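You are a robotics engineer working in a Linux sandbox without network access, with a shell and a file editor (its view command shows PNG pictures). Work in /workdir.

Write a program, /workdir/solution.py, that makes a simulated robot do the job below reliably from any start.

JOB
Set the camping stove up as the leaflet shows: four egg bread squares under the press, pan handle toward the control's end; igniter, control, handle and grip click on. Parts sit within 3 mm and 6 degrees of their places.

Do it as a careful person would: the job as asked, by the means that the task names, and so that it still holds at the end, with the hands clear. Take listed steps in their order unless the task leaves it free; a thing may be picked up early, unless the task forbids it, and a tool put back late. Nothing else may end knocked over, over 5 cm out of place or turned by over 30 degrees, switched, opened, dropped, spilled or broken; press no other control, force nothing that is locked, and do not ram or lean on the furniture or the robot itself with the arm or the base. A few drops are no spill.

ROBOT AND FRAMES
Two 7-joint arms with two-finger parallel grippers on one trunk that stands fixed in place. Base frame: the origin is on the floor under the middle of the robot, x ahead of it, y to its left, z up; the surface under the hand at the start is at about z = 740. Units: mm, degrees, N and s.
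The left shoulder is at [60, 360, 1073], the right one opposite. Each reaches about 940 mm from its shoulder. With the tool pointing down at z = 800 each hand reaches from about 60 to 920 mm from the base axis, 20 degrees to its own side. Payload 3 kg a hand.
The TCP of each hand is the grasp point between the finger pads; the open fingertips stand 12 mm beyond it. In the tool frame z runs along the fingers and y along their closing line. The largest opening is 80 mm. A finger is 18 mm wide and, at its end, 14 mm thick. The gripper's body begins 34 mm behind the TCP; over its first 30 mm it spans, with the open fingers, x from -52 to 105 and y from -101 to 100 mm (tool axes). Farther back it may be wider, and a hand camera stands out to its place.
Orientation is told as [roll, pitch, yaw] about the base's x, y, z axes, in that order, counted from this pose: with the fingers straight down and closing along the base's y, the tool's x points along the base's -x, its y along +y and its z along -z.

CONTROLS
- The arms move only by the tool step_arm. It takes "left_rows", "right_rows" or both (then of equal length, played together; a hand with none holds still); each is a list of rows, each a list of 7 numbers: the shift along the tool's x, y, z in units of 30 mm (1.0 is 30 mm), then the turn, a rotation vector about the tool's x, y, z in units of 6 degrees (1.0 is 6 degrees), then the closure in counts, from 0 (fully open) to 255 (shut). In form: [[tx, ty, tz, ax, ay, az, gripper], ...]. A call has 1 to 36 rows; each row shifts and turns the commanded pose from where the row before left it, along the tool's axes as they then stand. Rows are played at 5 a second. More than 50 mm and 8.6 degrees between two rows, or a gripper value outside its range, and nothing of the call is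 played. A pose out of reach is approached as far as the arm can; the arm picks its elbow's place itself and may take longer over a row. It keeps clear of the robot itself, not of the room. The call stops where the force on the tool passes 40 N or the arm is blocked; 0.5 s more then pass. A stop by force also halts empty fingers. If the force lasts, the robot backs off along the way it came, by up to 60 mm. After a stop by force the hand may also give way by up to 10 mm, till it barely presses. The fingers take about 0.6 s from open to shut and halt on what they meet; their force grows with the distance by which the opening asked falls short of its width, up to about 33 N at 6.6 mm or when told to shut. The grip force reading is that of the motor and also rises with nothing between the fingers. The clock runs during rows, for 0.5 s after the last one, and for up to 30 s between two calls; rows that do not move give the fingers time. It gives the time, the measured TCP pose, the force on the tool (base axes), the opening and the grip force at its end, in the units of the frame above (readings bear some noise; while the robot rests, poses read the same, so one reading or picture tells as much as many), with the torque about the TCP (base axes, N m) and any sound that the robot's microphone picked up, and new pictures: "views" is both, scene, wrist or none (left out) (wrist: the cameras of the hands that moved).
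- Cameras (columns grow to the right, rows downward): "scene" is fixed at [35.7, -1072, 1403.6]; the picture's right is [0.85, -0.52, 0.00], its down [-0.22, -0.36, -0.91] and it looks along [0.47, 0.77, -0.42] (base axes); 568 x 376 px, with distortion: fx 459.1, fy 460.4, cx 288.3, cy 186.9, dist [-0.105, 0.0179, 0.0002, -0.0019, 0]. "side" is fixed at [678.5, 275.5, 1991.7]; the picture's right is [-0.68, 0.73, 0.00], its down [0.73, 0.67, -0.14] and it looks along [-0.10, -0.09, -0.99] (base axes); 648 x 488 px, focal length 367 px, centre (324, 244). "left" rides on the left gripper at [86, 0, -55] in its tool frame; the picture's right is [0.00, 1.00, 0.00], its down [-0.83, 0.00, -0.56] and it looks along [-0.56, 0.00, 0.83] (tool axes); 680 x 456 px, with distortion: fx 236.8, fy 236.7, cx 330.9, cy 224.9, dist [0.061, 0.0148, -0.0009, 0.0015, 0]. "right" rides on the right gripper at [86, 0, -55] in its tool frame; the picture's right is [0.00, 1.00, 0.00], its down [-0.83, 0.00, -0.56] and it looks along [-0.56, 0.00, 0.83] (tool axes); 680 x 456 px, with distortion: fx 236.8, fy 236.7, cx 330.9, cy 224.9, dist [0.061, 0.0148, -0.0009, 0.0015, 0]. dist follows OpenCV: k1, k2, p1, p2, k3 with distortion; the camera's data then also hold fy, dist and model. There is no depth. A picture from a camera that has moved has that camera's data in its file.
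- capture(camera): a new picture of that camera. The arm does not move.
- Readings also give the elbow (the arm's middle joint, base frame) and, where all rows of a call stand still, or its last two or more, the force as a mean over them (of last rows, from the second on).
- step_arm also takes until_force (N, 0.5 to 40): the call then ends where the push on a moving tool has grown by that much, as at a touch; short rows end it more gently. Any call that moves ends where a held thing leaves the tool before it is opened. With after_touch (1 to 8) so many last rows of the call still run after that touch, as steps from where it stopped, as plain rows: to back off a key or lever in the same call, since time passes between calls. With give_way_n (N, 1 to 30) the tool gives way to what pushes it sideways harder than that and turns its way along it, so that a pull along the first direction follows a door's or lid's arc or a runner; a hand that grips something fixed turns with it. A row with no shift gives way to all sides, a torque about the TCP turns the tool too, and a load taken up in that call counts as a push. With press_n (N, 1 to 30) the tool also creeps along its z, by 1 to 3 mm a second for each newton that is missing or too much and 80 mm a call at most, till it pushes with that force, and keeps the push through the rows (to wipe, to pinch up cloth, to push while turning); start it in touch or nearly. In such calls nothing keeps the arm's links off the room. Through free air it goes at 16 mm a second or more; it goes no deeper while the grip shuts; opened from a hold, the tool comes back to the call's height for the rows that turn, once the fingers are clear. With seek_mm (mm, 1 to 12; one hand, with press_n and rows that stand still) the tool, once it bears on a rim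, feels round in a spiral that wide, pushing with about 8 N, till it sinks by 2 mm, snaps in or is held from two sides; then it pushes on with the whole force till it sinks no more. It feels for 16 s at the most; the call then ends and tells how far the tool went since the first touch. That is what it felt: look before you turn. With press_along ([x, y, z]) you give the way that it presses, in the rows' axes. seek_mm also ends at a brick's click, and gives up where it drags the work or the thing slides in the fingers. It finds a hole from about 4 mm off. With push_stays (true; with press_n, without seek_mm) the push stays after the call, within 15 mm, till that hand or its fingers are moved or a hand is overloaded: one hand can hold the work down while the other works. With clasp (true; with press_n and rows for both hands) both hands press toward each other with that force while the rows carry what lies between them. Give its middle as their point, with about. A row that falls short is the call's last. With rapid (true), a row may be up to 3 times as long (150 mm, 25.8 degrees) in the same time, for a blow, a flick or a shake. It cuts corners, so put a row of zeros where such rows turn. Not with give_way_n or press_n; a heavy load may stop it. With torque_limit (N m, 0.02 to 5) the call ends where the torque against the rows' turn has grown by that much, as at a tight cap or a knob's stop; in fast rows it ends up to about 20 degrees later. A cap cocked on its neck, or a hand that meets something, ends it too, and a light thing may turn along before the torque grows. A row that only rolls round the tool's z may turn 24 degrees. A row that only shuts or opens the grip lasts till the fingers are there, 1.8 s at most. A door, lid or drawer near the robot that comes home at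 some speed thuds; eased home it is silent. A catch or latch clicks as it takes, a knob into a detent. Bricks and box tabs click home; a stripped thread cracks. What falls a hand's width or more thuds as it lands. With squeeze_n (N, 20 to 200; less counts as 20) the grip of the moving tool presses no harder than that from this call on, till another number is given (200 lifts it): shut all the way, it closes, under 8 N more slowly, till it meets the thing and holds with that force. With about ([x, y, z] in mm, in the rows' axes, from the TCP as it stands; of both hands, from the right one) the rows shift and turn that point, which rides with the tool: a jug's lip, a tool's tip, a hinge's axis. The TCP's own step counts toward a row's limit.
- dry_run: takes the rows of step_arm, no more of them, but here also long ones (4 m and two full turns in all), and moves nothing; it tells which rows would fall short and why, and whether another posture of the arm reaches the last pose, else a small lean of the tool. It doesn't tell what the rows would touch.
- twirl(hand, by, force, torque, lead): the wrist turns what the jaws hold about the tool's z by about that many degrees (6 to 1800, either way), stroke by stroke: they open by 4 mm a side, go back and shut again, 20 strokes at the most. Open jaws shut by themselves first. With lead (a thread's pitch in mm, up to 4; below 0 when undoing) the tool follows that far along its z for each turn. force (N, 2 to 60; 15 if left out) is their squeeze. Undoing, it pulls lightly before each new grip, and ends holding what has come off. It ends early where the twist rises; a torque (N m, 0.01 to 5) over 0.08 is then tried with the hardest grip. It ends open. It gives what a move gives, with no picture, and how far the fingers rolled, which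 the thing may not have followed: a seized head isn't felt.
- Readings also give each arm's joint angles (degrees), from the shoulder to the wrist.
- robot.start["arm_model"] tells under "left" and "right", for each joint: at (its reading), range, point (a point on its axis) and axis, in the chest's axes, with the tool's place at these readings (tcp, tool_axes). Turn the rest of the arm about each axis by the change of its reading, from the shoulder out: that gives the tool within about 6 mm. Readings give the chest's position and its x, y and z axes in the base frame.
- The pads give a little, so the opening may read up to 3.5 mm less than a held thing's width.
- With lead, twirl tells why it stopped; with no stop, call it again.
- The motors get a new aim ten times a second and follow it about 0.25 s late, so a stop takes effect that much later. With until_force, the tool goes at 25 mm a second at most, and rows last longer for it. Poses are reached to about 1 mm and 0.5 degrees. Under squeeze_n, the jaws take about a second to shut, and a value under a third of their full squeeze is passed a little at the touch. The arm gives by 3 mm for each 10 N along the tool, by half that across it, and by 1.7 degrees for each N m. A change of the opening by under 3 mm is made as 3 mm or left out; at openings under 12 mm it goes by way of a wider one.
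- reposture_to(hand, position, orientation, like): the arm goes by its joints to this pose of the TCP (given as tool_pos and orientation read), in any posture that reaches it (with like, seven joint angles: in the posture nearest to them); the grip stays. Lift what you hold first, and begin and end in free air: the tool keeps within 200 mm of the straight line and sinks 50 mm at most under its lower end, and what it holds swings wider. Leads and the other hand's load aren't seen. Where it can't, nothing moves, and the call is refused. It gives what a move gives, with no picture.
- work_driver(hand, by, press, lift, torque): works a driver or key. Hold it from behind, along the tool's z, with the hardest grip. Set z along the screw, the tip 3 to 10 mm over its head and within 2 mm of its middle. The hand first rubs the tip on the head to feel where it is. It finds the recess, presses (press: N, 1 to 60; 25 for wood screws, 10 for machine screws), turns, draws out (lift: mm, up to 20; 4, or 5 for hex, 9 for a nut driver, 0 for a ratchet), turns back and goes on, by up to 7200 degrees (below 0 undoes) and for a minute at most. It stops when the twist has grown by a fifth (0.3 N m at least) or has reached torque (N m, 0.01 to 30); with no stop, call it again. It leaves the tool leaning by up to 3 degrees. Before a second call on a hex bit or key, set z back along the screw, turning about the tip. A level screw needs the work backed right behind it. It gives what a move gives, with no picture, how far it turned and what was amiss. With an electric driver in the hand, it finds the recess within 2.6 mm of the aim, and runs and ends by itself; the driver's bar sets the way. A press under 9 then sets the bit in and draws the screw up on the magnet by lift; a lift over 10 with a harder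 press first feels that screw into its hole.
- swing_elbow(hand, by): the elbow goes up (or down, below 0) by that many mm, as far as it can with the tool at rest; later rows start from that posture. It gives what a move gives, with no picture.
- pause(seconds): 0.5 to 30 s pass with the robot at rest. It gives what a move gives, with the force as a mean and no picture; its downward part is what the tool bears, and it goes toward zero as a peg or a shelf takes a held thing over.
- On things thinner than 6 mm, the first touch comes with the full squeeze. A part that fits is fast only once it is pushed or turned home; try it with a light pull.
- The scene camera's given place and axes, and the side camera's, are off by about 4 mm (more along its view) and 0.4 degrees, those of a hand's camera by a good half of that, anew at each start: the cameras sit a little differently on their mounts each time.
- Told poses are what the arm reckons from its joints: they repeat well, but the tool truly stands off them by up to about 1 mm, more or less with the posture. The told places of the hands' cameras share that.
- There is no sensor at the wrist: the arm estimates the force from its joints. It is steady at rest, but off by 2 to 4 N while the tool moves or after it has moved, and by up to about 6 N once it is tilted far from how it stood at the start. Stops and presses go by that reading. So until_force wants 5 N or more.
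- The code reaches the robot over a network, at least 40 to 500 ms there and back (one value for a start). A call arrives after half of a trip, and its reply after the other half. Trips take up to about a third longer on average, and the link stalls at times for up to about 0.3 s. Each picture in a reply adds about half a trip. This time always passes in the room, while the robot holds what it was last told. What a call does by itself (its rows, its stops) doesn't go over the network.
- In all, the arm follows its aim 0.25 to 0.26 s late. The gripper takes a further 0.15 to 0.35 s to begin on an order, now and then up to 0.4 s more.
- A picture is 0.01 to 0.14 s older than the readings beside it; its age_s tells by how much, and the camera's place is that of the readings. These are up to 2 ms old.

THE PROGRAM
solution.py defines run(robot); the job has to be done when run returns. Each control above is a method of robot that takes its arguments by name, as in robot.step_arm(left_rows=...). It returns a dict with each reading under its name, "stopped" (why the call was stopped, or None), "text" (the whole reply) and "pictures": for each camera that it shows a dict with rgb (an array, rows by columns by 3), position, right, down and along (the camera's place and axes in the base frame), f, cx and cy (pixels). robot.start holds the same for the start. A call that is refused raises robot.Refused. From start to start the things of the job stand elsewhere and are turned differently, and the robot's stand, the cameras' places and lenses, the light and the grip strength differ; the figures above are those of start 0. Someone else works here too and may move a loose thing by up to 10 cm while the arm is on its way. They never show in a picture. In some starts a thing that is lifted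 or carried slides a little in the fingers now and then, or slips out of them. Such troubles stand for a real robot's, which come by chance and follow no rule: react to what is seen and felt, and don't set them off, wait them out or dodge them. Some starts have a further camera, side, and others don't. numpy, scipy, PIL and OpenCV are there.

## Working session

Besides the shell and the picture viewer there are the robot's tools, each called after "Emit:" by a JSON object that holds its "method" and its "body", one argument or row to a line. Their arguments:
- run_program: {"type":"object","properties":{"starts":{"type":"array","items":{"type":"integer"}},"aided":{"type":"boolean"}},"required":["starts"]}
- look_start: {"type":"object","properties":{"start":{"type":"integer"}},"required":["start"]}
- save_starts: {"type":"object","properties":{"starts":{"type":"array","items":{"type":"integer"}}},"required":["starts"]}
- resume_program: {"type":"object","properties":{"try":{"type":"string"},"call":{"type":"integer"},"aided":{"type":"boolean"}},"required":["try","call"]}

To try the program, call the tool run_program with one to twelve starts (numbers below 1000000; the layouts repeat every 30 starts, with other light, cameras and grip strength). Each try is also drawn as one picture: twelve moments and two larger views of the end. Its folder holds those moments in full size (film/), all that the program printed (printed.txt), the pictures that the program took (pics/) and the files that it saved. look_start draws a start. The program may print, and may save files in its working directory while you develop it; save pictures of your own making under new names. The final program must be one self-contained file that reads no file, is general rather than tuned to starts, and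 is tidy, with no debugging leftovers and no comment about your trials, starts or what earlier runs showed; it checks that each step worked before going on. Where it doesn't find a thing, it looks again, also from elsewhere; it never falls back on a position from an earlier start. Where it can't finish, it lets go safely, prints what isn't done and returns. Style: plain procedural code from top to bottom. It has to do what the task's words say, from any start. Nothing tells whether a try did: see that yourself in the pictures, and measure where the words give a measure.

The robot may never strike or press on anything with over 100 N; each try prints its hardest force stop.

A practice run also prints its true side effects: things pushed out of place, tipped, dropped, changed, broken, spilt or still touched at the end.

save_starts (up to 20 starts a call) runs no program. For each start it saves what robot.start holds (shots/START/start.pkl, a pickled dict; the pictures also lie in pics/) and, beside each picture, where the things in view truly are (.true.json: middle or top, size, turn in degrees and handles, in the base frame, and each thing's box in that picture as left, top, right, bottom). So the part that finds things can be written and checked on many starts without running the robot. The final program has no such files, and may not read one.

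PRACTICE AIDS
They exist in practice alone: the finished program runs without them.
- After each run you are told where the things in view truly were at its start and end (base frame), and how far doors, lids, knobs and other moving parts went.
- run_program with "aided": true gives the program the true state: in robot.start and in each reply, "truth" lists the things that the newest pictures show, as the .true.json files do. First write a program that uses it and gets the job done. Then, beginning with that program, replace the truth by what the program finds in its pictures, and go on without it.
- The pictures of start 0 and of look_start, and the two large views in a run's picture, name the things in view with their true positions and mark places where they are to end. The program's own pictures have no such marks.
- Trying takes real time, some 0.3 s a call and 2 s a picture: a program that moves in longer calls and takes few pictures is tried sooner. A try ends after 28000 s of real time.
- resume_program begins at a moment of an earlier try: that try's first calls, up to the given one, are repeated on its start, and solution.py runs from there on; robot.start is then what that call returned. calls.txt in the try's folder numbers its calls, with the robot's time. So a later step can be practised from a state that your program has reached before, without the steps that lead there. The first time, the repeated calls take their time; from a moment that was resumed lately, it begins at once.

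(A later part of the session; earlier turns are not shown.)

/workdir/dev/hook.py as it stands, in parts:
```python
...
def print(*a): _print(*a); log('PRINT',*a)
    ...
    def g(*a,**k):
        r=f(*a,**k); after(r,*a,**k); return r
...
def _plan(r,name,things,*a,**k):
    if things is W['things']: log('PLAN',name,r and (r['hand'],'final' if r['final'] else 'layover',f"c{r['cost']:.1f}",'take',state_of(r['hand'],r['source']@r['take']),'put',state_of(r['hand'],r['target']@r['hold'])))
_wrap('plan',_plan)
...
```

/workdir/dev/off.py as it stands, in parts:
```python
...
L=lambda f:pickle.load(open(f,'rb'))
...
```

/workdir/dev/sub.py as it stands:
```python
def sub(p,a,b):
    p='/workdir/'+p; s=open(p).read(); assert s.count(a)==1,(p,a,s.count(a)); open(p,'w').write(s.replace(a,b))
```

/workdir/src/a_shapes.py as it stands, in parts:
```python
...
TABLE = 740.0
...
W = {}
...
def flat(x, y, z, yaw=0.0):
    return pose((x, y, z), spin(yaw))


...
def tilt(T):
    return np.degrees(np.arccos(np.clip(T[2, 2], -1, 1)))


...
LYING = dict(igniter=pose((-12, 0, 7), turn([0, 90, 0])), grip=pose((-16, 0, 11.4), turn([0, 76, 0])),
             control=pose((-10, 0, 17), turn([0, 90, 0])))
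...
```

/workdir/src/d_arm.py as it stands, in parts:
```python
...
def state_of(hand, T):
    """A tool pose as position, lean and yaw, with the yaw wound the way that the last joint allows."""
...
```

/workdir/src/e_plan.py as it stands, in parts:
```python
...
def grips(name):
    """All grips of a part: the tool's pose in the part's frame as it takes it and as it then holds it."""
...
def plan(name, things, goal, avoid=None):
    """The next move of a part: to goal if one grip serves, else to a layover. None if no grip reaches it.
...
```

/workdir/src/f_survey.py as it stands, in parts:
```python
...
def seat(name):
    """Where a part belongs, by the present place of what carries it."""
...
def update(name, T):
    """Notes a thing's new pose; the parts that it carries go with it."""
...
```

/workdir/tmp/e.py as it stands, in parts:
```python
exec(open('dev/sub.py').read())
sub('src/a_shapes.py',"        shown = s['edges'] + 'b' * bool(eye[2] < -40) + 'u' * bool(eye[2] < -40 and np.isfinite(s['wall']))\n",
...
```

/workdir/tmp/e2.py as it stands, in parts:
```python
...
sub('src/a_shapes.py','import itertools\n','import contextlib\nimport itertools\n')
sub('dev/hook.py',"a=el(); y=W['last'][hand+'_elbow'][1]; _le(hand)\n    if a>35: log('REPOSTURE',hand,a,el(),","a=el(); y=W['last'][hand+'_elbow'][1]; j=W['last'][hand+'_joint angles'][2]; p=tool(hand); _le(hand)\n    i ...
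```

```bash
cd /workdir && cat src/e_plan.py src/f_survey.py
```

```text
# ---------------------------------------------------------------- choosing grips

# The jaws' opening on each part. The soft bread is held by this opening, the rest by force.
WIDTH = dict(igniter=13, control=33, bowl=3, base=53, ring=55, cover=55, stand=5, pan=3, handle=22, bread=48.3,
             press=22, grip=33)
CLICKS = ('igniter', 'control', 'handle', 'grip')
PITCHES = (0, 5, 10, 15, 20, 30, 38, -10, -17, -28)
# The ways to hold a lying part: x and z of the point between the pads, yaw, opening and further pitches.
LYING_HOLDS = dict(igniter=[(2.8, 0, 0, 13, (42,)), (2.8, 0, 180, 13, ()), (0, 0, 90, 26, ()), (0, 0, 270, 26, ())],
                   control=[(0, 19, 0, 33, (47,)), (0, 19, 180, 33, ()), (0, 19, 90, 20, ()), (0, 19, 270, 20, ())],
                   grip=[(4, 17, 0, 33, (47,)), (4, 17, 180, 33, ()), (-3, 17, 90, 27, ()), (-3, 17, 270, 27, ())])
# The height at which the pads take a part that is upside down.
UPTURNED_HOLDS = dict(control=12, base=13, ring=11, cover=11, handle=11, grip=17)
OPEN_BY, LOOSE_BY = 17, 6
STAND_OFF = 90.0
DETOUR = 12.0


def pinch(x, y, z, yaw, pitch, roll, gap, floor=0.0):
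    """The tool's pose with the pads' middle at the point, or as much higher as the open fingers need."""
    R = attitude(yaw, pitch, roll)
    depth = np.abs(R[2]) @ [9, (gap + OPEN_BY) / 2 + 14.4, 9]
    return pose(vec(x, y, max(z, floor + depth + 2)) - 3 * R[:, 2], R)


def holds(name):
    """The ways to hold an upright part: the point between the pads, yaw, roll, opening and a price.

    Those with a price of 5 or more serve only to fetch it.
    """
    gap = WIDTH[name]
    if name == 'bowl':
        return [(0, 78.5 * side, 13, 0, -9 * side, gap, 0) for side in (-1, 1)]
    if name == 'pan':
        return [(*(spin(yaw) @ vec(0, 78 * side, 17)), yaw, -9 * side, gap, 0)
                for yaw in (0, 90, 180, 270) for side in (-1, 1) if (spin(yaw) @ vec(0, side, 0))[0] < 0.5]
    if name == 'stand':
        return [(r, r, 42, yaw, 0, gap, r - 38.5 > 0) for r in (38, 45) for yaw in (45, 225)]
    if name == 'handle':
        return [(x, 0, 11, yaw, roll, gap, 5 * (x > 0) + abs(roll) / 2) for yaw in (0, 180)
                for x in (0, 35, 65, 95) for roll in ((0, -12, 12) if x else (0,))]
    if name == 'bread':
        return ([(x, 0, 15.5, 0, roll, gap, abs(x) / 5 + abs(roll)) for x in (0, -11, 11) for roll in (0, -8, 8)]
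                + [(0, 0, 15.5, yaw, 0, 61, 10) for yaw in (39, 45, 51)])
    z = dict(grip=19, ring=11, cover=14).get(name, 12)
    return [(0, 0, z, yaw, roll, gap, abs(roll)) for yaw in range(0, dict(control=360, press=90).get(name, 1), 15)
            for roll in ((0, -9, 9) if name in ('base', 'control', 'grip') else (0,))]


def grips(name):
    """All grips of a part: the tool's pose in the part's frame as it takes it and as it then holds it."""
    found = []
    for (x, y, z, yaw, roll, gap, price), pitch in itertools.product(holds(name), PITCHES):
        hold = pinch(x, y, z, yaw, pitch, roll, gap, 9 if name == 'press' else 0)
        fits = price < 5 and abs(pitch) <= (20 if name in CLICKS + ('bread',) else 38)
        price += (pitch / 14) ** 2 * (1.5 if pitch < 0 else 1)
        found.append(dict(take=hold, hold=hold, gap=gap, fits=fits, price=price))
    # The closing jaws swing a lying part into line; a steep slant serves to stand it up.
    for (x, z, yaw, gap, steep), swing in itertools.product(LYING_HOLDS.get(name, ()), (0, -20, 20)):
        for pitch in (0, 15, 30, -15) + (() if swing else steep):
            take, hold = (inverse(LYING[name]) @ pinch(x, 0, z, yaw + s, pitch, 0, gap, -0.7) for s in (swing, 0))
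            found.append(dict(take=take, hold=hold, gap=gap, fits=False,
                              price=(pitch / 25) ** 2 + abs(swing) / 2 + yaw % 180 / 10))
    return [grip for grip in found if not inside(name, carry(grip['take'], BODY), 4).any()]


def upturned_grips(name):
    """The grips of a part that is upside down; the press's grip is then held by its stem."""
    found = []
    for (x, y, _, yaw, roll, gap, price), pitch in itertools.product(holds(name), PITCHES):
        gap = 23 if name == 'grip' else gap
        hold = inverse(upturned(name)) @ pinch(x, y, UPTURNED_HOLDS[name], yaw, pitch, roll, gap)
        found.append(dict(take=hold, hold=hold, gap=gap, fits=False, price=price + (pitch / 10) ** 2))
    return found


def variants(name, T):
    """The poses in which the part would look just as it does at T."""
    step = 360 if lies(T) or name == 'control' else PERIOD[name] or 15
    return np.array([T @ flat(0, 0, 0, yaw) for yaw in range(0, 360, step)])


def rate(name, T, tools, gaps, heights, open_by):
    """For each hand and each tool pose in the part's frame: the lowest cost at T, and the part's pose for it.

    Little room costs more, and so does a pose like those at which the hand has failed more than once.
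    """
    turned = variants(name, T)
    costs = np.empty((len(SIDE), len(tools), len(turned)))
    for (side, hand), gap in itertools.product(enumerate(SIDE), np.unique(gaps)):
        poses = (turned[None] @ tools[gaps == gap, None]).reshape(-1, 4, 4)
        joints, links, body, tips = rooms(hand, poses, heights, finger_points(gap, gap + open_by)).T
        free = (joints >= 0) & (links >= 0) & (body >= 5) & (tips >= 2.5) & (poses[:, 2, 2] < -0.6)
        far = free & (SIDE[hand] * poses[:, 1, 3] < -50)
        free[far] = arms_apart(hand, poses[far] + pose(110 * UP) - np.eye(4), parking(partner(hand))) > 25
        cost = (10 / np.clip(tips, 1, 7.5) + 30 / np.clip(body, 1, 20) + 20 / np.clip(joints + 3, 1, 40)
                + 6 / np.clip(links + 3, 1, 20) + np.maximum(-SIDE[hand] * poses[:, 1, 3] - 100, 0) / 50 - 3.6)
        setbacks = sum(np.linalg.norm((poses - at) * [1, 1, 1, 0.01], axis=(1, 2)) < 0.8
                       for by, at in W['failed'] if by == hand)
        cost += 4 * np.maximum(setbacks - 1, 0)
        costs[side, gaps == gap] = np.where(free, cost, np.inf).reshape(-1, len(turned))
    return costs.min(2), turned[costs.argmin(2)]


def layovers(name, things, heights, spots=3):
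    """Poses in which a part can be set down in the open, to be taken anew."""
    free = np.uint8(heights[..., 0] <= TABLE)
    room = np.minimum(cv2.distanceTransform(free, cv2.DIST_L2, 5) * CELL, 150)
    room = room * ((MAP[..., 0] > 400) & (MAP[..., 0] < 740) & (np.abs(MAP[..., 1]) < 380))
    room -= np.linalg.norm(MAP - vec(560, -100, 0), axis=-1) / 15
    middle = flat(-51.5 if name == 'handle' else 0, 0, 0)
    rests = [flat(0, 0, 0, yaw) @ middle for yaw in range(0, 360 if name == 'control' else max(PERIOD[name], 1), 30)]
    if lies(things.get(name, middle)):
        rests += [flat(0, 0, 0, yaw) @ LYING[name] for yaw in range(0, 360, 30)]
    places = []
    for _ in range(spots):
        i, j = np.unravel_index(np.argmax(room), room.shape)
        if room[i, j] > np.linalg.norm(carry(rests[-1], hull(name))[:, :2], axis=1).max():
            places += [flat(MAP_X[i], MAP_Y[j], TABLE) @ rest for rest in rests]
        cv2.circle(room, (int(j), int(i)), round(130 / CELL), 0, -1)
    if name in ('igniter', 'control'):
        places += [things['stove'] @ flat(x, y, 57.8) for x, y in ((85, 55), (45, -62), (-92, 60), (-92, -60))]
    return places


def fingertip(R, gap):
    """From the TCP, the lowest point of the shut fingers, or of the upper one if they are open."""
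    upper = np.sign(R[2, 1] + 1e-9) * (gap / 2 + vec(0, 14.4))
    corners = np.array([(x, y, 12) for x in (-9, 9) for y in (upper if gap else (-14.4, 14.4))]) @ R.T
    return corners[corners[:, 2] < corners[:, 2].min() + 0.5].mean(0)


def brace(hand, at_tool, heights):
    """How the other hand can hold the pan down while this one is at at_tool, and the room between the arms."""
    leans = [attitude(*lean) for lean in itertools.product(range(0, 360, 15), (0, 10, 20, 30, -10, -20), (0, -15, 15))]
    poses = np.array([seat('pan') @ pose(vec(-43, y, 3.6) - fingertip(R, 0), R) for R in leans for y in (-22, 22, -44, 44)])
    joints, links, body, tips = rooms(partner(hand), poses + pose(4 * UP) - np.eye(4), heights, finger_points(0, 0)).T
    room = np.min([arms_apart(partner(hand), poses, moved(at_tool, up * UP)) for up in (-50, 0, 50)], 0)
    room[(joints < 5) | (links < 0) | (body < 6) | (tips < 5)] = -np.inf
    best = np.argmax(np.minimum(room, 30) - 150 * poses[:, 2, 2])
    return poses[best], room[best]


def plan(name, things, goal, avoid=None):
    """The next move of a part: to goal if one grip serves, else to a layover. None if no grip reaches it.

    With avoid, a map of later obstacles, it goes to a layover from which it can be fetched then.
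    A part that is upside down gets no target: it has to change hands first.
    """
    part = kind(name)
    upside_down = tilt(things[name]) > 135
    options = upturned_grips(part) if upside_down else grips(part)
    taken, held, gaps, price, fits = (np.array([grip[key] for grip in options])
                                      for key in ('take', 'hold', 'gap', 'price', 'fits'))
    below = dict(cover='ring', bread='pan').get(part)
    heights = obstacles(things, [name, below if part == 'cover' and apart(things[name], goal) < 15 else None])
    take, sources = rate(part, things[name], taken, gaps, heights, OPEN_BY)
    take += price
    if not np.isfinite(take).any():
        return None
    if upside_down:
        side, k = np.unravel_index(np.argmin(take), take.shape)
        return dict(options[k], hand=list(SIDE)[side], source=sources[side, k], target=None, final=False, cost=99)
    finish, goals = rate(part, goal, held, gaps, obstacles(things, [name, below]), LOOSE_BY)
    finish[:, ~fits] = np.inf
    for side, k in np.argwhere(np.isfinite(finish)) if part == 'handle' else ():
        room = brace(list(SIDE)[side], goals[side, k] @ held[k], heights)[1]
        finish[side, k] += 60 / min(room - 7, 20) - 3 if room > 8 else np.inf
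    ends = [(finish, goals)] if avoid is None else []
    if avoid is not None or (take + finish).min() > DETOUR:
        heights = heights if avoid is None else np.maximum(heights, avoid)
        stops = [rate(part, T, held, gaps, heights, OPEN_BY) for T in layovers(part, things, heights)]
        onward = finish
        for _ in range(2 if stops else 0):
            values = [DETOUR + (cost + price + onward).min() for cost, _ in stops]
            onward = np.minimum(finish, np.min([cost + value for (cost, _), value in zip(stops, values)], 0))
        ends += [(cost + values[k], turned) for k, (cost, turned) in enumerate(stops)]
    totals = np.array([take + cost for cost, _ in ends])
    if not np.isfinite(totals).any():
        return None
    end, side, k = np.unravel_index(np.argmin(totals), totals.shape)
    return dict(options[k], hand=list(SIDE)[side], source=sources[side, k], target=ends[end][1][side, k],
                final=ends[end][1] is goals, cost=totals.min())


def plan_meeting(load, options):
    """Where the load can pass to the other hand, which takes it with one of the grips and can set it down so."""
    giver, taker, name = load['hand'], partner(load['hand']), kind(load['name'])
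    side, heights = list(SIDE).index(taker), obstacles(W['things'])
    held, gaps, price = (np.array([grip[key] for grip in options]) for key in ('hold', 'gap', 'price'))
    stops = [rate(name, T, held, gaps, heights, OPEN_BY) for T in layovers(name, W['things'], heights, 6)]
    costs = np.array([cost[side] + price for cost, _ in stops] or [price + np.inf])
    at_giver = KDTree(np.vstack([BODY, finger_points(load['gap'], load['gap'] + OPEN_BY)]))
    meetings = np.array([pose((600, 0, 1050), turn([-SIDE[giver] * lean, 0, 0]) @ attitude(yaw))
                         for lean in (70, 80, 90, 100, 110) for yaw in range(0, 360, 10)])
    best = dict(merit=-np.inf)
    for rank, k in enumerate(np.argsort(costs.min(0))):
        at_taker = np.vstack([BODY, finger_points(gaps[k], gaps[k] + OPEN_BY)])
        for offset in load['held'] @ variants(name, np.eye(4)) @ held[k]:
            room = at_giver.query(carry(offset, at_taker))[0].min()
            margin = np.min([posture(hand, meetings @ M @ pose(-back * UP))[0] for back in (0, STAND_OFF)
                             for hand, M in ((giver, np.eye(4)), (taker, offset))], 0)
            merit = min(room, 12) + min(margin.max(), 8) - 8 * abs(offset[1, 1]) - costs[:, k].min()
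            if room > 6 and margin.max() > 0 and merit > best['merit']:
                best = dict(options[k], merit=merit, place=meetings[np.argmax(margin)], offset=offset,
                            target=stops[np.argmin(costs[:, k])][1][side, k])
        if 'place' in best and rank > 10:
            break
    return best if 'place' in best else None


def purchases(name, T, way):
    """Points at which a fingertip can draw a part along way, each with its merit.

    The farther behind the part's middle it bears, the less it can tip it. A lying part
    would roll from under it, and is better raked with the fingertip on the table.
    """
    top = relief(name, T)
    crest = top > top.max() - 2.5
    inner = cv2.erode(np.uint8(crest), brush(5)) > 0
    spots = np.dstack([MAP[..., :2], top])[inner if inner.any() else crest]
    middle = spots.mean(0)
    depth, aside = (spots - middle) @ -way, np.abs(np.cross(spots - middle, way)[:, 2])
    found = [(spots[np.argmin(np.abs(depth - np.quantile(depth, share)) + 0.3 * aside)], 16 * share)
             for share in (0.85, 0.7, 0.5, 0.3, 0.1)]
    if lies(T):
        rear = ((carry(T, hull(name)) - middle) @ -way).max()
        found += [(np.r_[(middle - (rear + gap) * way)[:2], TABLE + 2], 30 - gap / 2) for gap in (4, 8, 13, 19)]
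    return found


def plan_drag(name, things):
    """For a part that no grip reaches: how a fingertip can draw it nearer. None if it can't."""
    T, heights = things[name], obstacles(things, [name])
    outside = carry(T, hull(name))
    middle, outside = outside.mean(0), outside[outside[:, 2] > TABLE + 4]
    inward = (vec(450, 0.7 * middle[1], 0) - middle) * [1, 1, 0]
    if outside[:, 2].min() > TABLE + 20 or np.linalg.norm(inward) < 100:
        return None
    best = dict(merit=-np.inf)
    for hand, bearing, gap in itertools.product(SIDE, (0, -25, 25, -60, 60), (0, 20, 27, 32)):
        way = spin(bearing) @ unit(inward)
        shifts = np.arange(0, 91, 10)[:, None] * way
        shifts = shifts[np.cumprod(clearance(heights, outside + shifts[:, None], 4).min(1) >= 0) > 0]
        axis = np.cross(unit((middle - W['shoulder'][hand]) * [1, 1, 0]), UP)
        leans = np.array([pose(-fingertip(R, gap), R) for angle in (0, 15, 20, 24, 28, 32, 36) for yaw in range(0, 360, 8)
                          for R in [turn(axis * angle) @ attitude(yaw)]])
        fingers = finger_points(gap, gap)
        for spot, worth in purchases(name, T, way):
            poses = leans + pose(spot) - np.eye(4)
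            poses = poses[posture(hand, poses)[0] >= 0]
            points = spread(poses, fingers)
            raking = spot[2] < TABLE + 4
            low = raking | (points[..., 2] < spot[2] - 2)
            poses = poses[~(inside(name, carry(inverse(T), points), 2) & low).any(1)]
            strokes = np.zeros(len(poses), int)
            for k, shift in enumerate(shifts):
                going = np.flatnonzero(strokes == k)
                joints, links, body, tips = rooms(hand, poses[going] + pose(shift) - np.eye(4), heights, fingers).T
                strokes[going[(joints >= 0) & (links >= 0) & (body >= 4) & (tips >= 2.5)]] += 1
            askew = np.abs(way @ poses[:, :3, :2]).min(1)
            merit = strokes + worth + 5 * poses[:, 2, 2] ** 2 - abs(bearing) / 20 - gap / 20 - 15 * raking * askew
            for k in np.flatnonzero(strokes > 2):
                if merit[k] > best['merit']:
                    best = dict(merit=merit[k], hand=hand, gap=gap, start=poses[k], shift=shifts[strokes[k] - 1])
    return best if 'hand' in best else None
# ---------------------------------------------------------------- keeping track of the things

# Where the hands look from (x, y, z, yaw, pitch): first the whole table, then from other sides.
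OUTLOOKS = dict(left=[(560, 330, 1010, 0, 18), (740, 330, 1000, 0, 10), (720, 90, 1000, 0, 12), (540, 90, 1010, 0, 16)],
                right=[(560, -280, 1010, 0, 18), (740, -280, 1000, 0, 10), (620, -400, 1010, 0, 12)])
SECOND_OUTLOOKS = dict(left=[(420, 330, 980, 0, 0), (640, 60, 990, -100, 5), (760, 200, 990, -150, 10)],
                       right=[(420, -120, 980, 0, 0), (620, -120, 990, 100, 5), (780, -200, 970, 30, 5)])

# The leaflet's steps: on what each part is centred, and its place in that thing's frame.
CELLS = [(x * 37.5, y * 37.5, 3.6) for x in (-1, 1) for y in (-1, 1)]
SEATS = {'igniter': ('stove', (-30, -40, 62)), 'control': ('stove', (88, -55, 59)), 'bowl': ('stove', (-30, 0, 58)),
         'base': ('stove', (-30, 0, 62)), 'ring': ('stove', (-30, 0, 80)), 'cover': ('stove', (-30, 0, 86)),
         'stand': ('stove', (-30, 0, 61)), 'pan': ('stove', (-30, 0, 108.3)), 'handle': ('pan', (100, 0, 23.3)),
         **{f'bread {k + 1}': ('pan', cell) for k, cell in enumerate(CELLS)},
         'press': ('pan', (0, 0, 21.5)), 'grip': ('press', (0, 0, 21))}
PALE = ('igniter', 'base')

# The share of its edges that has to show for a thing to count as seen.
CONVINCING = dict.fromkeys(SHAPES, 0.32) | dict(igniter=0.16, control=0.25, grip=0.25, base=0.25, stove=0.4)


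def seat(name):
    """Where a part belongs, by the present place of what carries it."""
    carrier, place = SEATS[name]
    base = W['things'][carrier] if carrier in W['fitted'] else seat(carrier)
    if kind(name) in ('bread', 'press'):
        # Halfway between where the pan is and where it belongs, they sit well by either.
        base = (base + seat('pan')) / 2
    return base @ flat(*place)


def besides(name):
    return [thing for thing in W['things'].items() if thing[0] != name]


def read_mark(view, T):
    """The control's pose, turned so that its y axis runs along the white mark; None if that doesn't show."""
    across, along = np.arange(-3.5, 3.6, 0.25), np.arange(5, 11.6, 0.5)
    strip = np.stack(np.broadcast_arrays(across, along[:, None], height('control')), -1)
    turned = [T @ flat(0, 0, 0, yaw) for yaw in range(0, 360, 5)]
    lines = [sample(view['soft'], project(view, carry(M, strip[:, 14:15]))).min(2).mean() for M in turned]
    T, ground = turned[np.argmax(lines)], np.median(lines)
    for _ in range(3):
        bright = sample(view['soft'], project(view, carry(T, strip)), cv2.INTER_CUBIC).min(2)
        peak = bright.max(1, keepdims=True)
        if peak.min() < 1.25 * ground or not in_sight(view, carry(T, strip[:, 14])).all():
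            return None
        weight = np.maximum(bright - (0.7 * ground + 0.3 * peak), 0)
        slope, shift = np.polyfit(along, weight @ across / weight.sum(1), 1)
        T = T @ flat(0, 0, 0, -np.degrees(np.arctan(slope)))
    return T if abs(shift) < 2.5 and abs(slope) < 0.02 else None


def pin_contrast(view, T):
    """How plainly the view shows the igniter's thin pin where the pose T has it."""
    eye = view['at'][:3, 3]
    axis = carry(T, np.arange(26, 29.6, 0.5)[:, None] * UP)
    across = unit(np.cross(T[:3, 2], axis[0] - eye))
    shown = in_sight(view, axis) & ~hidden(axis, eye, [('igniter', T)])
    strip = axis[:, None] + np.arange(-3.25, 3.3, 0.25)[:, None] * across
    profile = (np.log(sample(view['soft'], project(view, strip)) + 1) * shown[:, None, None]).mean(0)
    left, middle, right = profile[:-16], profile[8:-8], profile[16:]
    return (np.linalg.norm(middle - (left + right) / 2, axis=1) - np.linalg.norm(left - right, axis=1) / 2).max()


def oriented(name, T, views):
    """The pose T with what the outline doesn't tell: where the control's mark and the igniter's pin point."""
    views = best_views(views, T)
    if name == 'control' and tilt(T) < 45:
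        return next((M for M in (read_mark(view, T) for view in views) if M is not None), T)
    if name == 'igniter' and lies(T):
        reverse = T @ pose(24 * UP, turn([180, 0, 0]))
        return reverse if sum(pin_contrast(view, reverse) - pin_contrast(view, T) for view in views) > 0.03 else T
    return T


def way_up(name, T, views):
    """The pose of a part that rests at T, turned over if it has fallen and the views show its underside."""
    if name not in TELLTALES or name not in W['fallen'] or lies(T):
        return T
    views, (circles, least) = best_views(views, T), TELLTALES[name]
    T = T @ upturned(name) if tilt(T) > 90 else T
    (T, upright), (turned, evidence) = (fit(name, guess, views, (6, 6, 0, 0, 0, 0), others=besides(name))
                                        for guess in (T, T @ upturned(name)))
    for r, z, sign in circles:
        points, tangents = loop(disc(r, 0, 0), z, 0, 1)
        edges = carry(turned, points), tangents @ turned[:3, :3].T
        strength = [edge_strength(view, edges, np.eye(4)[None], 0.5)[0, in_sight(view, edges[0])] for view in views]
        evidence += sign * np.hstack(strength).sum() / max(len(np.hstack(strength)), 1)
    return turned if evidence - upright > least else oriented(name, T, views)


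def golden(T, view):
    """Whether the view shows a bread's colours at T; the ribs and walls of the pan can pass for its edges."""
    add_tones(view)
    points = carry(T, np.vstack([loop(SHAPES['bread'][0], z, 4, 4)[0] for z in (height('bread'), 8)]))
    points = points[in_sight(view, points)]
    tone = np.maximum(view['tones']['yellow'], view['tones']['brass'])
    return len(points) < 10 or sample(tone, project(view, points)[None]).mean() > 0.27


def measure(name, T, views, slack=6.0, others=None):
    """The pose of a thing that rests at about T, or None if the views don't show it there."""
    turns = 0 if not PERIOD[kind(name)] and not lies(T) else min(12, 60 * slack / radius(name))
    T, support = fit(name, T, views, (slack, slack, 0, 0, 0, turns), others=besides(name) if others is None else others)
    if support < CONVINCING[kind(name)]:
        return None
    if kind(name) == 'bread' and not golden(T, views[0]):
        return None
    return oriented(name, T, views)


def update(name, T):
    """Notes a thing's new pose; the parts that it carries go with it."""
    change = T @ inverse(W['things'][name])
    for part in W['fitted']:
        if part in SEATS and SEATS[part][0] == name:
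            update(part, change @ W['things'][part])
    W['things'][name] = T


def look_round(outlooks):
    views = []
    for hand, places in outlooks.items():
        get_ready(hand, 80)
        for x, y, z, yaw, pitch in places:
            travel(hand, pose((x, y, z), attitude(yaw, pitch)))
            views.append(look(hand))
            add_tones(views[-1])
    return views


def floors(part):
    """The levels on which a loose part may lie, each with the map cells that it covers."""
    near = (MAP[..., 0] > 300) & (MAP[..., 1] > W['things'].get('stove', np.eye(4))[1, 3] - 470)
    yield TABLE, open_table(W['walls'], W['things'].items()) & near
    vacant = open_table(0 * W['walls'], [thing for thing in W['things'].items() if kind(thing[0]) == part])
    for name, level in (('pan', 3.6), ('press', 5.3), ('stove', 57.8)):
        if name in W['fitted'] and not (name == 'stove' and part in PALE):
            yield W['things'][name][2, 3] + level, vacant & (relief(name, W['things'][name]) > 0)


def find_parts(views, sure=True):
    """Finds the stove and all loose parts in the views, and returns the names of those that it misses."""
    things = W['things']
    for part in SHAPES:
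        names = [name for name in ('stove', *SEATS) if kind(name) == part and name not in things]
        for floor, allowed in floors(part) if names else ():
            for T in locate(part, views, allowed, list(things.items()), len(names), floor, sure) if names else ():
                things[names.pop(0)] = way_up(part, oriented(part, T, views), views)
    return [name for name in ('stove', *SEATS) if name not in things]


def search_plate(name, views):
    """Seeks a grey part on the stove's grey plate, by its edges alone."""
    stove, others = W['things']['stove'], besides(name)
    attitudes = [np.eye(4)] + [flat(0, 0, 0, yaw) @ LYING[name] for yaw in (0, 45, 90, 135) if name in LYING]
    best, best_support = None, 0.19
    for x, y, A in itertools.product(np.linspace(-93, 93, 8), np.linspace(-60, 60, 6), attitudes):
        guess = stove @ flat(x, y, 62.3 if np.hypot(x + 30, y) < 49 else 57.8) @ A
        span = (14, 14, 0, 0, 0, 0.3 * tilt(A))
        T, support = fit(name, guess, best_views(views, guess, 7), span, others=others, tries=300)
        body = carry(T, hull(name))
        if support > best_support and not any(inside(thing, carry(inverse(at), body), -1).any() for thing, at in others):
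            best, best_support = T, support
    if best is not None:
        W['things'][name] = way_up(name, oriented(name, best, views), views)


def follow_stove(views):
    """Measures the stove with the parts that it bears, and seeks it nearby if it has been moved."""
    T = W['things']['stove']
    nearby = np.linalg.norm(MAP[..., :2] - T[:2, 3], axis=-1) < 150
    shifts = sorted(itertools.product(range(-100, 101, 25), range(-100, 101, 25), [0]), key=np.linalg.norm)
    for guess in [T] + locate('stove', views, nearby, []) + [moved(T, shift) for shift in shifts]:
        borne = [(name, guess @ inverse(T) @ at) for name, at in besides('stove')]
        seen, support = fit('stove', guess, best_views(views, guess), (13, 13, 0, 0, 0, 10), others=borne)
        if support > 0.5:
            return update('stove', seen)
    raise RuntimeError('the stove is no longer where it was')


def survey():
    """Looks over the table and maps it anew, with a second round of looks if a part doesn't show plainly."""
    views = look_round(OUTLOOKS)
    if 'walls' not in W:
        W['room'] = W['walls'] = map_walls(views)
    W['things'] = {name: T for name, T in W['things'].items() if name in W['fitted']}
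    if 'stove' in W['fitted']:
        follow_stove(views)
    if find_parts(views):
        W['room'] = np.maximum(W['walls'], map_clutter(views, W['walls'], W['things'].items()))
        views += look_round(SECOND_OUTLOOKS)
        for name in find_parts(views):
            if name in PALE and 'stove' in W['things']:
                search_plate(name, views)
        find_parts(views, sure=False)
    W['room'] = np.maximum(W['walls'], map_clutter(views, W['walls'], W['things'].items()))
    if 'stove' in W['things'] and not W['fitted']:
        W['fitted'].append('stove')


def begin(robot):
    start = robot.start
    W.clear()
    W.update(robot=robot, last=start, lens={}, closure=dict.fromkeys(SIDE, 0), clicked=False, load=None, unsure=True,
             things={}, fitted=[], fallen={'igniter'}, trying=[], failed=[],
             room=np.full(MAP.shape[:2], TABLE, np.float32))
    W['shoulder'] = {hand: np.add(start['chest position'], start['arm_model'][hand]['point'][0]) for hand in SIDE}
    for hand in SIDE:
        calibrate(hand, start['pictures'][hand], tool(hand), opening(hand))
```

```bash
cd /workdir && cat src/g_job.py src/h_main.py
```

```text
# ---------------------------------------------------------------- handling one part

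HOVER = 50 * UP
SOCKETS = CLICKS + ('base', 'ring', 'cover')


def approach(name, hand, at_tool, T):
    """Hovers over at_tool and returns the pose of the part, which was at T, as seen from there."""
    travel(hand, moved(at_tool, HOVER))
    view = look(hand)
    seen = measure(name, T, [view])
    if seen is None:
        raise RuntimeError('it is no longer where it was')
    return way_up(name, seen, [view])


def lower(hand, at_tool, force=7):
    """Goes down to at_tool, feeling its way at the end, and returns how far short of it the tool is."""
    above = tool(hand)[2, 3] - at_tool[2, 3]
    move(hand, moved(at_tool, above * UP), moved(at_tool, min(above, 28) * UP), pace=14)
    move(hand, at_tool, pace=4, until_force=force)
    return tool(hand)[2, 3] - at_tool[2, 3]


def downward(hand, inward=0.19):
    """The way to press, in the tool's axes. The arm yields outward under load; inward makes up for that."""
    radial = unit((tool(hand)[:3, 3] - W['shoulder'][hand]) * [1, 1, 0])
    return (unit(-UP - inward * radial) @ tool(hand)[:3, :3]).tolist()


def rise(hand, by=HOVER):
    move(hand, moved(tool(hand), by), pace=14)


def squeeze(hand):
    return W['last'][hand + '_grasp_force']


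def pinch_softly(hand, width):
    """Closes on a bread just until the jaws bear on it.

    Jaws that come to rest a millimetre off the opening asked would not stay there.
    """
    for attempt in range(12):
        set_gap(hand, width + 4.3 + 0.4 * (attempt % 3))
        set_gap(hand, width - 0.3 * (attempt > 3))
        if opening(hand) < width - 0.8:
            set_gap(hand, opening(hand) + 0.6)
        rest(hand, 2)
        if width - 3 < opening(hand) < width + 0.8:
            return


def grasp(name, hand, gap):
    """Closes the jaws and tells whether the part is between them."""
    if kind(name) == 'bread':
        pinch_softly(hand, gap - min(0.15 * len(W['failed']), 0.9))
    else:
        set_gap(hand, 0)
    return 0.5 * gap < opening(hand) < gap + 8


def close_on(name, step, source):
    """Grips the part that rests at source, and returns its pose in the tool's frame."""
    hand = step['hand']
    if lower(hand, source @ step['take']) > 2.5:
        raise RuntimeError('the fingers met something on their way down')
    if not grasp(name, hand, step['gap']):
        raise RuntimeError('the jaws did not close on it')
    # The jaws centre it along their closing line only.
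    off = (inverse(tool(hand)) @ source - inverse(step['take']))[:3, 3] * [1, 0, 1]
    return moved(inverse(step['hold']), off)


def note_load(name, hand, held, gap, resting_place):
    """Notes how a part sits in the hand, and where the tool can put it down in case of trouble."""
    W['load'] = dict(hand=hand, name=name, held=held, gap=opening(hand), way_out=resting_place @ inverse(held),
                     squash=min(opening(hand) / (gap + 0.6), 1) if kind(name) == 'bread' else 1)


def take(name, step):
    """Grips a part and lifts it; False if it turns out to lie otherwise than the step was planned for."""
    hand = step['hand']
    get_ready(hand, step['gap'] + OPEN_BY)
    source = approach(name, hand, step['source'] @ step['take'], step['source'])
    if apart(source, step['source']) > 4 or np.linalg.norm((source - step['source'])[:3, :3]) > 0.3:
        W['things'][name] = source
        return False
    held = close_on(name, step, source)
    note_load(name, hand, held, step['gap'], tool(hand) @ held)
    del W['things'][name]
    rise(hand)
    check_load(look(hand))
    return True


def check_load(view):
    """Makes sure that the part is still in the hand, and measures how it sits there."""
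    load = W['load']
    name, T, at_tool = load['name'], view['tool'] @ load['held'], view['tool']
    wide = radius(name) > 40
    swing = (6, 6, 5) if wide else (0, 0, 0)
    squashed = at_tool @ np.diag([1, load['squash'], 1, 1]) @ load['held']
    firm, firm_support = fit(name, squashed, [view], (4 if wide else 2, 1.2, 1.0, *swing), at_tool)
    slid, slid_support = fit(name, squashed, [view], (12, 1.2, 12, swing[0], 14, swing[2]), at_tool, tries=1500)
    if slid_support > firm_support + 0.15:
        T = slid @ inverse(squashed) @ T
    elif firm_support > CONVINCING[kind(name)] and wide and name != 'handle':
        T = firm
    shown = max(firm_support, slid_support) > CONVINCING[kind(name)] and (kind(name) != 'bread' or golden(T, view))
    if opening(load['hand']) < 0.5 * load['gap'] or (squeeze(load['hand']) < 0.45 and not shown):
        W['load'] = None
        W['fallen'].add(name)
        raise RuntimeError('it is no longer in the hand')
    if name == 'control':
        T = oriented(name, T, [view])
    load['held'] = inverse(at_tool) @ T
    return T


def carry_to(target):
    """Carries the load to just over target and returns what the hand's camera sees there."""
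    load = W['load']
    travel(load['hand'], moved(target @ inverse(load['held']), HOVER), carry(load['held'], hull(load['name'], 8)))
    view = look(load['hand'])
    check_load(view)
    return view


def set_level(target):
    """The tool's pose that puts the load at target; a round part keeps the turn that it has."""
    load = W['load']
    if not PERIOD[kind(load['name'])] and load['name'] != 'control':
        now = inverse(target) @ tool(load['hand']) @ load['held']
        target = target @ flat(0, 0, 0, heading(now[:3, 0]))
    return target @ inverse(load['held'])


def release(at, gap=None):
    load, W['load'] = W['load'], None
    W['things'][load['name']] = at
    set_gap(load['hand'], gap or load['gap'] + 1.6 * LOOSE_BY)
    rise(load['hand'])


def set_down(target):
    """Sets the load down in the open."""
    name, hand = W['load']['name'], W['load']['hand']
    carry_to(target)
    lower(hand, moved(set_level(target), -(0.5 if kind(name) == 'bread' else 4) * UP), 5)
    release(target)
    seen = measure(name, target, [look(hand)], 12)
    if seen is None:
        W['fallen'].add(name)
        raise RuntimeError('it did not stay where it was set down')
    W['things'][name] = seen


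def hand_over(options):
    """Passes the load to the other hand, which takes it from the far side, and returns where that can set it down."""
    load = W['load']
    name, giver, taker = load['name'], load['hand'], partner(load['hand'])
    step = plan_meeting(load, options)
    if step is None:
        raise RuntimeError('the other hand cannot take it over')
    travel(giver, step['place'], carry(load['held'], hull(name, 8)))
    set_gap(taker, step['gap'] + OPEN_BY)
    end = tool(giver) @ step['offset']
    travel(taker, end @ pose(-STAND_OFF * UP))
    if not move(taker, end, pace=5, until_force=10) and grasp(name, taker, step['gap']):
        note_load(name, taker, inverse(step['hold']), step['gap'], step['target'])
    idle = partner(W['load']['hand'])
    set_gap(idle, opening(idle) + OPEN_BY)
    move(idle, tool(idle) @ pose(-STAND_OFF * UP), pace=10)
    park(idle)
    if idle == taker:
        raise RuntimeError('the other hand did not get hold of it')
    return step['target']


def drag(name, step):
    """Draws a part that is out of the jaws' reach nearer, with a fingertip."""
    hand, T = step['hand'], W['things'][name]
    back = -20 * step['start'][:3, 2]
    get_ready(hand, step['gap'])
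    seen = W['things'][name] = approach(name, hand, moved(step['start'], back), T)
    if apart(seen, T) > 2:
        return
    start = moved(step['start'], (seen - T)[:3, 3])
    if lower(hand, moved(start, back + 2 * UP)) > 2:
        raise RuntimeError('the fingers met something on their way down')
    move(hand, moved(start, 2 * UP), moved(start, -3 * UP), pace=3, until_force=6)
    strokes = int(np.linalg.norm(step['shift']) / 3) + 1
    stroke = np.r_[step['shift'] @ tool(hand)[:3, :3] / 30 / strokes, 0, 0, 0]
    send(hand, [np.zeros(6)] * 6 + [stroke] * strokes, press_n=4 if kind(name) == 'bread' else 7,
         press_along=downward(hand, 0))
    move(hand, moved(tool(hand), 3 * UP + back), moved(tool(hand), HOVER + back), pace=10)
    seen = measure(name, moved(seen, step['shift']), [look(hand)], 15)
    if seen is None:
        W['fallen'].add(name)
        raise RuntimeError('it did not follow the fingers')
    W['things'][name] = seen
# ---------------------------------------------------------------- fitting a part

def sight_carrier(name, view):
    """Measures anew the thing on which a part is centred."""
    carrier, load = SEATS[name][0], W['load']
    known, others = W['things'][carrier], besides(carrier) + ([(name, view['tool'] @ load['held'])] if load else [])
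    for slack in (2.5, 10):
        T = measure(carrier, known, [view], slack, others)
        if T is not None:
            # Past the pan or a bread, little of it shows, so a small change counts only in part.
            trust = 0.35 if kind(name) in ('pan', 'bread') and apart(T, known) < 2.5 else 1
            return update(carrier, known + trust * (T - known))
    raise RuntimeError(f'the {carrier} is no longer where it was')


def hold_pan_down(hand, at_tool):
    """The other hand leans on the pan, which the push on its tab would tip."""
    spot, room = brace(hand, at_tool, obstacles(W['things']))
    if room < 7:
        raise RuntimeError('the other hand has no room to hold the pan')
    set_gap(partner(hand), 0)
    travel(partner(hand), moved(spot, HOVER))
    if lower(partner(hand), moved(spot, -2 * UP), 6) > 8:
        raise RuntimeError('the other hand did not reach the floor of the pan')
    rest(partner(hand), 6, press_n=20, press_along=downward(partner(hand)), push_stays=True)


def push_home(name, hand, at_tool):
    """Lowers a part into its socket, feeling for it if need be, and presses until it clicks if it should."""
    W['clicked'] = False
    if lower(hand, moved(at_tool, -2 * UP), 6) > 5.3:
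        rest(hand, 3, press_n=12, press_along=downward(hand, 0), seek_mm=5)
    if tool(hand)[2, 3] - at_tool[2, 3] > 3.3 and not W['clicked']:
        raise RuntimeError('it did not go into its place')
    for force in (10, 15, 20, 25, 30) if name in CLICKS else ():
        if not W['clicked']:
            rest(hand, 6, press_n=force, press_along=downward(hand))
    if name in CLICKS and not W['clicked']:
        raise RuntimeError('it did not click')


def misfit(name):
    """A part's shift from its seat, in the seat's axes, and its turn."""
    miss = inverse(seat(name)) @ W['things'][name]
    period = 360 if name == 'control' else PERIOD[kind(name)]
    return miss[:2, 3], wrap(heading(miss[:3, 0]), period) if period else 0.0


def rise_over(T, hand):
    """Takes the camera straight above T, from where the errors of a part's edges cancel."""
    leans = [(yaw, pitch) for yaw in (-90, 90, 0, 180) for pitch in (20, 12, 28)]
    poses = np.array([T @ pose(230 * UP - attitude(*lean) @ LENS, attitude(*lean)) for lean in leans])
    cost = (np.linalg.norm(poses - tool(hand), axis=(1, 2)) + 1000 * (posture(hand, poses)[0] < 5)
            + [400 * (yaw % 180 == 0) + 25 * abs(pitch - 20) for yaw, pitch in leans])
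    travel(hand, poses[np.argmin(cost)])


def inspect(name, hand):
    """Measures a part that has been let go of, and what it is centred on."""
    if name in ('pan', 'press'):
        rise_over(W['things'][name], hand)
    view = look(hand)
    sight_carrier(name, view)
    seen = measure(name, W['things'][name], [view])
    if seen is None:
        raise RuntimeError('it is not where it was put')
    update(name, seen)


def reseat(name, aim):
    """Lifts a part by a hair, sets it down at aim and returns the hand that did it."""
    step = plan(name, W['things'], aim)
    if step is None or not step['final']:
        raise RuntimeError('no hand can get at it')
    hand, start = step['hand'], step['source'] @ step['take']
    if not PERIOD[name]:
        aim = pose(aim[:3, 3], W['things'][name][:3, :3])
    turned = variants(name, aim)
    aim = turned[np.argmin(np.linalg.norm(turned - step['source'], axis=(1, 2)))]
    get_ready(hand, step['gap'] + OPEN_BY)
    travel(hand, moved(start, HOVER))
    end = aim @ inverse(close_on(name, step, step['source']))
    move(hand, moved(start, 6 * UP), moved(end, 6 * UP), pace=2)
    move(hand, moved(end, -1.5 * UP), pace=2, until_force=6)
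    set_gap(hand, opening(hand) + 1.6 * LOOSE_BY)
    update(name, aim @ inverse(step['source']) @ W['things'][name])
    rise(hand)
    return hand


def nudge(name, hand, outward):
    """Pushes a bread out to its place with one pad, while the other finger hangs outside the pan."""
    place = seat(name)
    along = place[:3, :3] @ outward
    near_face = (carry(inverse(place) @ W['things'][name], hull(name)) @ outward).min()
    end = place[:3, 3] + (39.4 - SHAPES['bread'][0]['a']) * along + 19 * UP
    poses = np.array([pose(end, attitude(heading(along) + yaw, pitch)) for yaw in (-90, 90) for pitch in (0, 10, -10)])
    joints, links, body, _ = rooms(hand, poses, obstacles(W['things']), finger_points(80, 80)).T
    cost = np.linalg.norm(poses[:, :3, :3] - tool(hand)[:3, :3], axis=(1, 2)) + 30 * poses[:, 2, 2]
    cost[(joints < 2) | (links < 0) | (body < 5)] = np.inf
    if not np.isfinite(cost).any():
        raise RuntimeError('the hand has no room to push it into place')
    end = poses[np.argmin(cost)]
    start = moved(end, (near_face + SHAPES['bread'][0]['a'] - 2.5) * along)
    set_gap(hand, 80)
    travel(hand, moved(start, HOVER))
    if lower(hand, start, 5) > 2:
        raise RuntimeError('the fingers met something on their way down')
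    move(hand, end, pace=1.5)
    move(hand, moved(end, -3 * along), moved(end, HOVER - 3 * along), pace=10)
    W['things'][name] = moved(W['things'][name], ((place - W['things'][name])[:3, 3] @ along) * along)
    inspect(name, hand)


def draw_back(name, hand):
    """Slides a bread that lies too far out back to its place, with the shut fingers on its top."""
    T, R = W['things'][name], attitude(state_of(hand, tool(hand))[5])
    start = pose(T[:3, 3] + height(name) * UP - fingertip(R, 0), R)
    drag(name, dict(hand=hand, gap=0, start=start, shift=(seat(name) - T)[:3, 3] * [1, 1, 0]))


def square_bread(name, hand):
    outward = np.sign(SEATS[name][1][:2])
    for _ in range(5):
        shift, angle = misfit(name)
        axis = np.argmin(shift * outward)
        if (shift * outward)[axis] < -1.5 or abs(angle) > 3:
            nudge(name, hand, np.eye(3)[axis] * outward[axis])
        elif np.linalg.norm(shift) > 2.2:
            draw_back(name, hand)
        else:
            return


def sits_within(name, slack, twist):
    shift, angle = misfit(name)
    return np.linalg.norm(shift) < slack and abs(angle) < twist


def square_up(name, slack, twist):
    """Sets a part down anew while it sits off its place, each time allowing for the last miss."""
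    allowance = np.zeros(3)
    for attempt in range(3):
        if sits_within(name, slack + 0.2 * attempt, twist * (1 + 0.2 * attempt)):
            return
        inspect(name, reseat(name, seat(name) @ flat(*allowance[:2], 0, allowance[2])))
        allowance -= 0.5 * np.hstack(misfit(name))


def install(name, step):
    """Puts the load in its place, lets go and tells whether it sits well."""
    hand, part = step['hand'], kind(name)
    offset = inverse(seat(name)) @ step['target']
    if part == 'bread':
        # A finger doesn't fit between a bread in its place and the wall, so it is set down short of it.
        closing = np.abs((offset @ step['hold'])[:3, 1]).round()
        offset = moved(offset, -(0.6 + 3.9 * closing) * np.sign(SEATS[name][1]) * [1, 1, 0])
    sight_carrier(name, carry_to(seat(name) @ offset))
    at_tool = set_level(seat(name) @ offset)
    if part == 'handle':
        hold_pan_down(hand, at_tool)
        view = look(hand)
        check_load(view)
        sight_carrier(name, view)
        at_tool = set_level(seat(name) @ offset)
    if part in SOCKETS:
        push_home(name, hand, at_tool)
    elif lower(hand, moved(at_tool, -(0.3 if part == 'bread' else 3) * UP), 5) > 7:
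        raise RuntimeError('it met something on its way down')
    release(seat(name) @ offset, WIDTH[part] + 4.5 if part == 'bread' else None)
    if part in CLICKS:
        W['fitted'].append(name)
    if part == 'handle':
        rise(partner(hand))
        park(partner(hand))
    if part in ('handle', 'grip'):
        # The push may have shifted what it went onto; the long handle also needs the pan well in line.
        inspect(SEATS[name][0], hand)
        square_up(SEATS[name][0], *dict(handle=(1.6, 0.7), grip=(1.8, 3))[name])
    if part in CLICKS:
        return
    inspect(name, hand)
    if part == 'bread':
        square_bread(name, hand)
    elif sits_within(name, 6, 10):
        square_up(name, *dict(press=(1.6, 2), pan=(1.9, 2)).get(name, (2, 3.5)))
    if sits_within(name, 2.6, 5):
        W['fitted'].append(name)


# ---------------------------------------------------------------- the job

def pick_bread(name):
    """Gives the name of the next bread to the loose one that is easiest to fetch."""
    things = W['things']
    loose = [other for other in things if kind(other) == 'bread' and other not in W['fitted']]
    steps = [plan(other, things, seat(name)) for other in loose]
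    inside_pan = [things[other][2, 3] > TABLE + 80 for other in loose]
    if loose:
        best = loose[np.argmin([(step['cost'] if step else 999) - 1000 * there for step, there in zip(steps, inside_pan)])]
        T = things.pop(best)
        if name in things:
            things[best] = things[name]
        things[name] = T


def advance(name):
    """Makes the next move with a part and tells whether it is in its place."""
    if name in W['fitted']:
        return True
    if kind(name) == 'bread':
        pick_bread(name)
    if name not in W['things'] or 'stove' not in W['fitted']:
        raise RuntimeError('it is nowhere to be seen')
    if not shift_part(name):
        raise RuntimeError('no hand can get at it')
    return name in W['fitted']


def shift_part(name, avoid=None):
    """Makes the best move with a part: to its place, to a layover or just nearer. False if there is none."""
    step = plan(name, W['things'], seat(name), avoid)
    if step is None:
        step = plan_drag(name, W['things'])
        if step is not None:
            drag(name, step)
        return step is not None
    W['trying'] = [(step['hand'], step[place] @ step[grip]) for place, grip in (('source', 'take'), ('target', 'hold'))
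                   if step[place] is not None]
    if take(name, step):
        if step['final']:
            install(name, step)
        elif step['target'] is None:
            set_down(hand_over(grips(kind(name))))
        else:
            set_down(step['target'])
    return True


def make_way(_):
    """Moves a part into the open that the growing stove would shut in; tells whether none is left."""
    later = dict(W['things'])
    finished = {name: seat(name) for name in SEATS}
    for name in SEATS:
        if name in later and name not in W['fitted'] and kind(name) in ('handle', 'bread', 'press', 'grip'):
            step = plan(name, later, seat(name))
            if (step is None or not step['final']) and shift_part(name, obstacles(finished)):
                return False
        later[name] = finished[name]
    return True


def let_go():
    """Lifts both hands clear, and sets what one still holds back down where it was taken."""
    load = W['load']
    for hand in SIDE:
        if tool(hand)[2, 3] < 960:
            if not load or load['hand'] != hand:
                set_gap(hand, opening(hand) + 1.6 * LOOSE_BY)
            rise(hand, min(960 - tool(hand)[2, 3], 50) * UP)
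    if load and W['load']:
        hand = load['hand']
        park(partner(hand))
        travel(hand, moved(load['way_out'], HOVER), carry(load['held'], hull(load['name'], 8)))
        lower(hand, load['way_out'], 5)
        release(load['way_out'] @ load['held'])


def persist(action, name, moves):
    """Repeats an action until it is done. After any trouble the hands let go and the table is mapped anew."""
    W['failed'] = []
    for _ in range(moves):
        W['trying'] = []
        try:
            if W['unsure']:
                let_go()
                survey()
                W['unsure'] = False
            if action(name):
                return True
        except RuntimeError as trouble:
            print(f'{name}: {trouble}')
            W['failed'] += W['trying']
            W['unsure'] = True
    return False


def withdraw(_):
    for hand in SIDE:
        park(hand)
    return True


def run(robot):
    begin(robot)
    for name in SEATS:
        if name in ('bowl', 'stand'):
            persist(make_way, 'making way', 12)
        if not persist(advance, name, 12):
            break
    persist(withdraw, 'withdrawing', 3)
    left = [name for name in SEATS if name not in W['fitted']]
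    print('Not done: ' + ', '.join(left) if left else 'The stove is set up.')
```

```bash
cd /workdir && nproc && cat tmp/f4.py && cat tmp/x3.py && cat dev/build.py && python3 - <<'E'
exec(open('dev/sub.py').read())
sub('dev/hook.py',"'put',state_of(r['hand'],r['target']@r['hold'])))","'put',r['target'] is not None and state_of(r['hand'],r['target']@r['hold'])))")
E
```

```text
2
exec(open('/workdir/dev/off.py').read())
W['fallen']=set(SEATS)
for st in (6,12):
  for k,rng in ((0,range(1,8)),(-1,range(36,43))):
    w=L(sorted(glob.glob(f'runs/038_start{st}/w*.pkl'))[k]); W.update(w); V=[run_view(f'038_{st}',n) for n in rng]
    for v in V: add_tones(v)
    W['things']={}; W['fitted']=[]; m=find_parts(V); print(st,k,'missing',m,[(n,round(tilt(T)),round(apart(T,w['things'][n]))) for n,T in W['things'].items() if n in TELLTALES])
  for name,n in dict(cover=11,ring=15,control=19,base=23,grip=27,handle=35).items():
    for v in (run_view(f'038_{st}',n-3),run_view(f'038_{st}',n)):
        W['things']=v['things']; T=measure(name,v['things'][name],[v],12); print(name,round(tilt(way_up(name,T,[v]))),end='; ')
  print()
w=L(sorted(glob.glob('runs/037_start16/w*.pkl'))[0]); W.update(w); W['things']['control']=flat(560,-200,TABLE,30)@LYING['control']; del W['things']['igniter']; del W['things']['base']
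for _ in range(4):
    r=plan('control',W['things'],seat('control')); print(r and (r['hand'],r['final'],r['cost'],state_of(r['hand'],r['source']@r['take']),state_of(r['hand'],r['target']@r['hold']),tilt(r['target'])))
    if not r or r['final']: break
    W['things']['control']=r['target']
def run(robot):
    begin(robot); survey(); W['unsure']=False
    global layovers
    real=layovers
    names=('cover','ring','control','base','grip','bread 1','handle')
    for name in names:
        try:
            step=plan(name,W['things'],seat(name))
            if step is None: log('skip',name); continue
            if not take(name,step): step=plan(name,W['things'],seat(name)); take(name,step)
            layovers=lambda n,*a: [T@upturned(n) for T in real(n,*a)]
            try: target=hand_over(upturned_grips(kind(name)))
            finally: layovers=real
            hand=W['load']['hand']; carry_to(target); lower(hand,moved(target@inverse(W['load']['held']),-(0.5 if kind(name)=='bread' else 4)*UP),5); release(target); look(hand)
            log('FLIPPED',name,'view',_N[0],_true(name))
        except RuntimeError as e:
            print(name,e); let_go()
    look_round(OUTLOOKS); log('OUTLOOKS to',_N[0]); pickle.dump({k:W[k] for k in('room','walls','things','fitted','lens','shoulder')},open(f'w{_N[0]:03d}.pkl','wb'))
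_judge=lambda:0
import glob,sys
parts=[open(f).read().strip('\n') for f in sorted(glob.glob('/workdir/src/[a-z]_*.py'))]
text='\n\n\n'.join(parts)+'\n'
for extra in sys.argv[1:]: text+='\n\n'+open(extra).read()
open('/workdir/solution.py','w').write(text); compile(text,'solution.py','exec'); print(len(text.splitlines()),'lines')
```

```bash
cd /workdir && python3 dev/build.py && cat > tmp/f5.py <<'E'
exec(open('/workdir/dev/off.py').read())
import time
w=L(sorted(glob.glob('runs/037_start16/w*.pkl'))[0]); W.update(w); W['failed']=[]
print({n:T[:2,3].round() for n,T in W['things'].items()})
for yaw in (30,100,200,290):
    W['things']=dict(w['things']); c=W['things']['control']
    W['things']['control']=flat(*c[:2,3],TABLE,yaw)@LYING['control']
    print('grips',sum(abs(g['take'][2,2])<0.9 and not g['fits'] for g in grips('control')))
    for _ in range(4):
        t=time.time();r=plan('control',W['things'],seat('control')); print(yaw,r and (r['hand'],r['final'],round(r['cost']),state_of(r['hand'],r['source']@r['take']).round(),state_of(r['hand'],r['target']@r['hold']).round(),round(tilt(r['target']))),round(time.time()-t))
        if not r or r['final']: break
        W['things']['control']=r['target']
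E
python3 tmp/f5.py
```

```text
1925 lines
{'stove': array([639., -14.]), 'pan': array([517., 232.]), 'bowl': array([613., 469.]), 'press': array([769., 276.]), 'stand': array([870., 455.]), 'bread 1': array([798.,  60.]), 'bread 2': array([792., -22.]), 'bread 3': array([795., 135.]), 'bread 4': array([ 796., -102.]), 'grip': array([ 647., -272.]), 'ring': array([473.,  38.]), 'cover': array([ 728., -332.]), 'base': array([ 581., -259.]), 'control': array([ 765., -251.]), 'handle': array([ 741., -192.]), 'igniter': array([ 551., -193.])}
grips 265
30 None 4
grips 265
100 None 4
grips 265
200 None 4
grips 265
290 None 4
```

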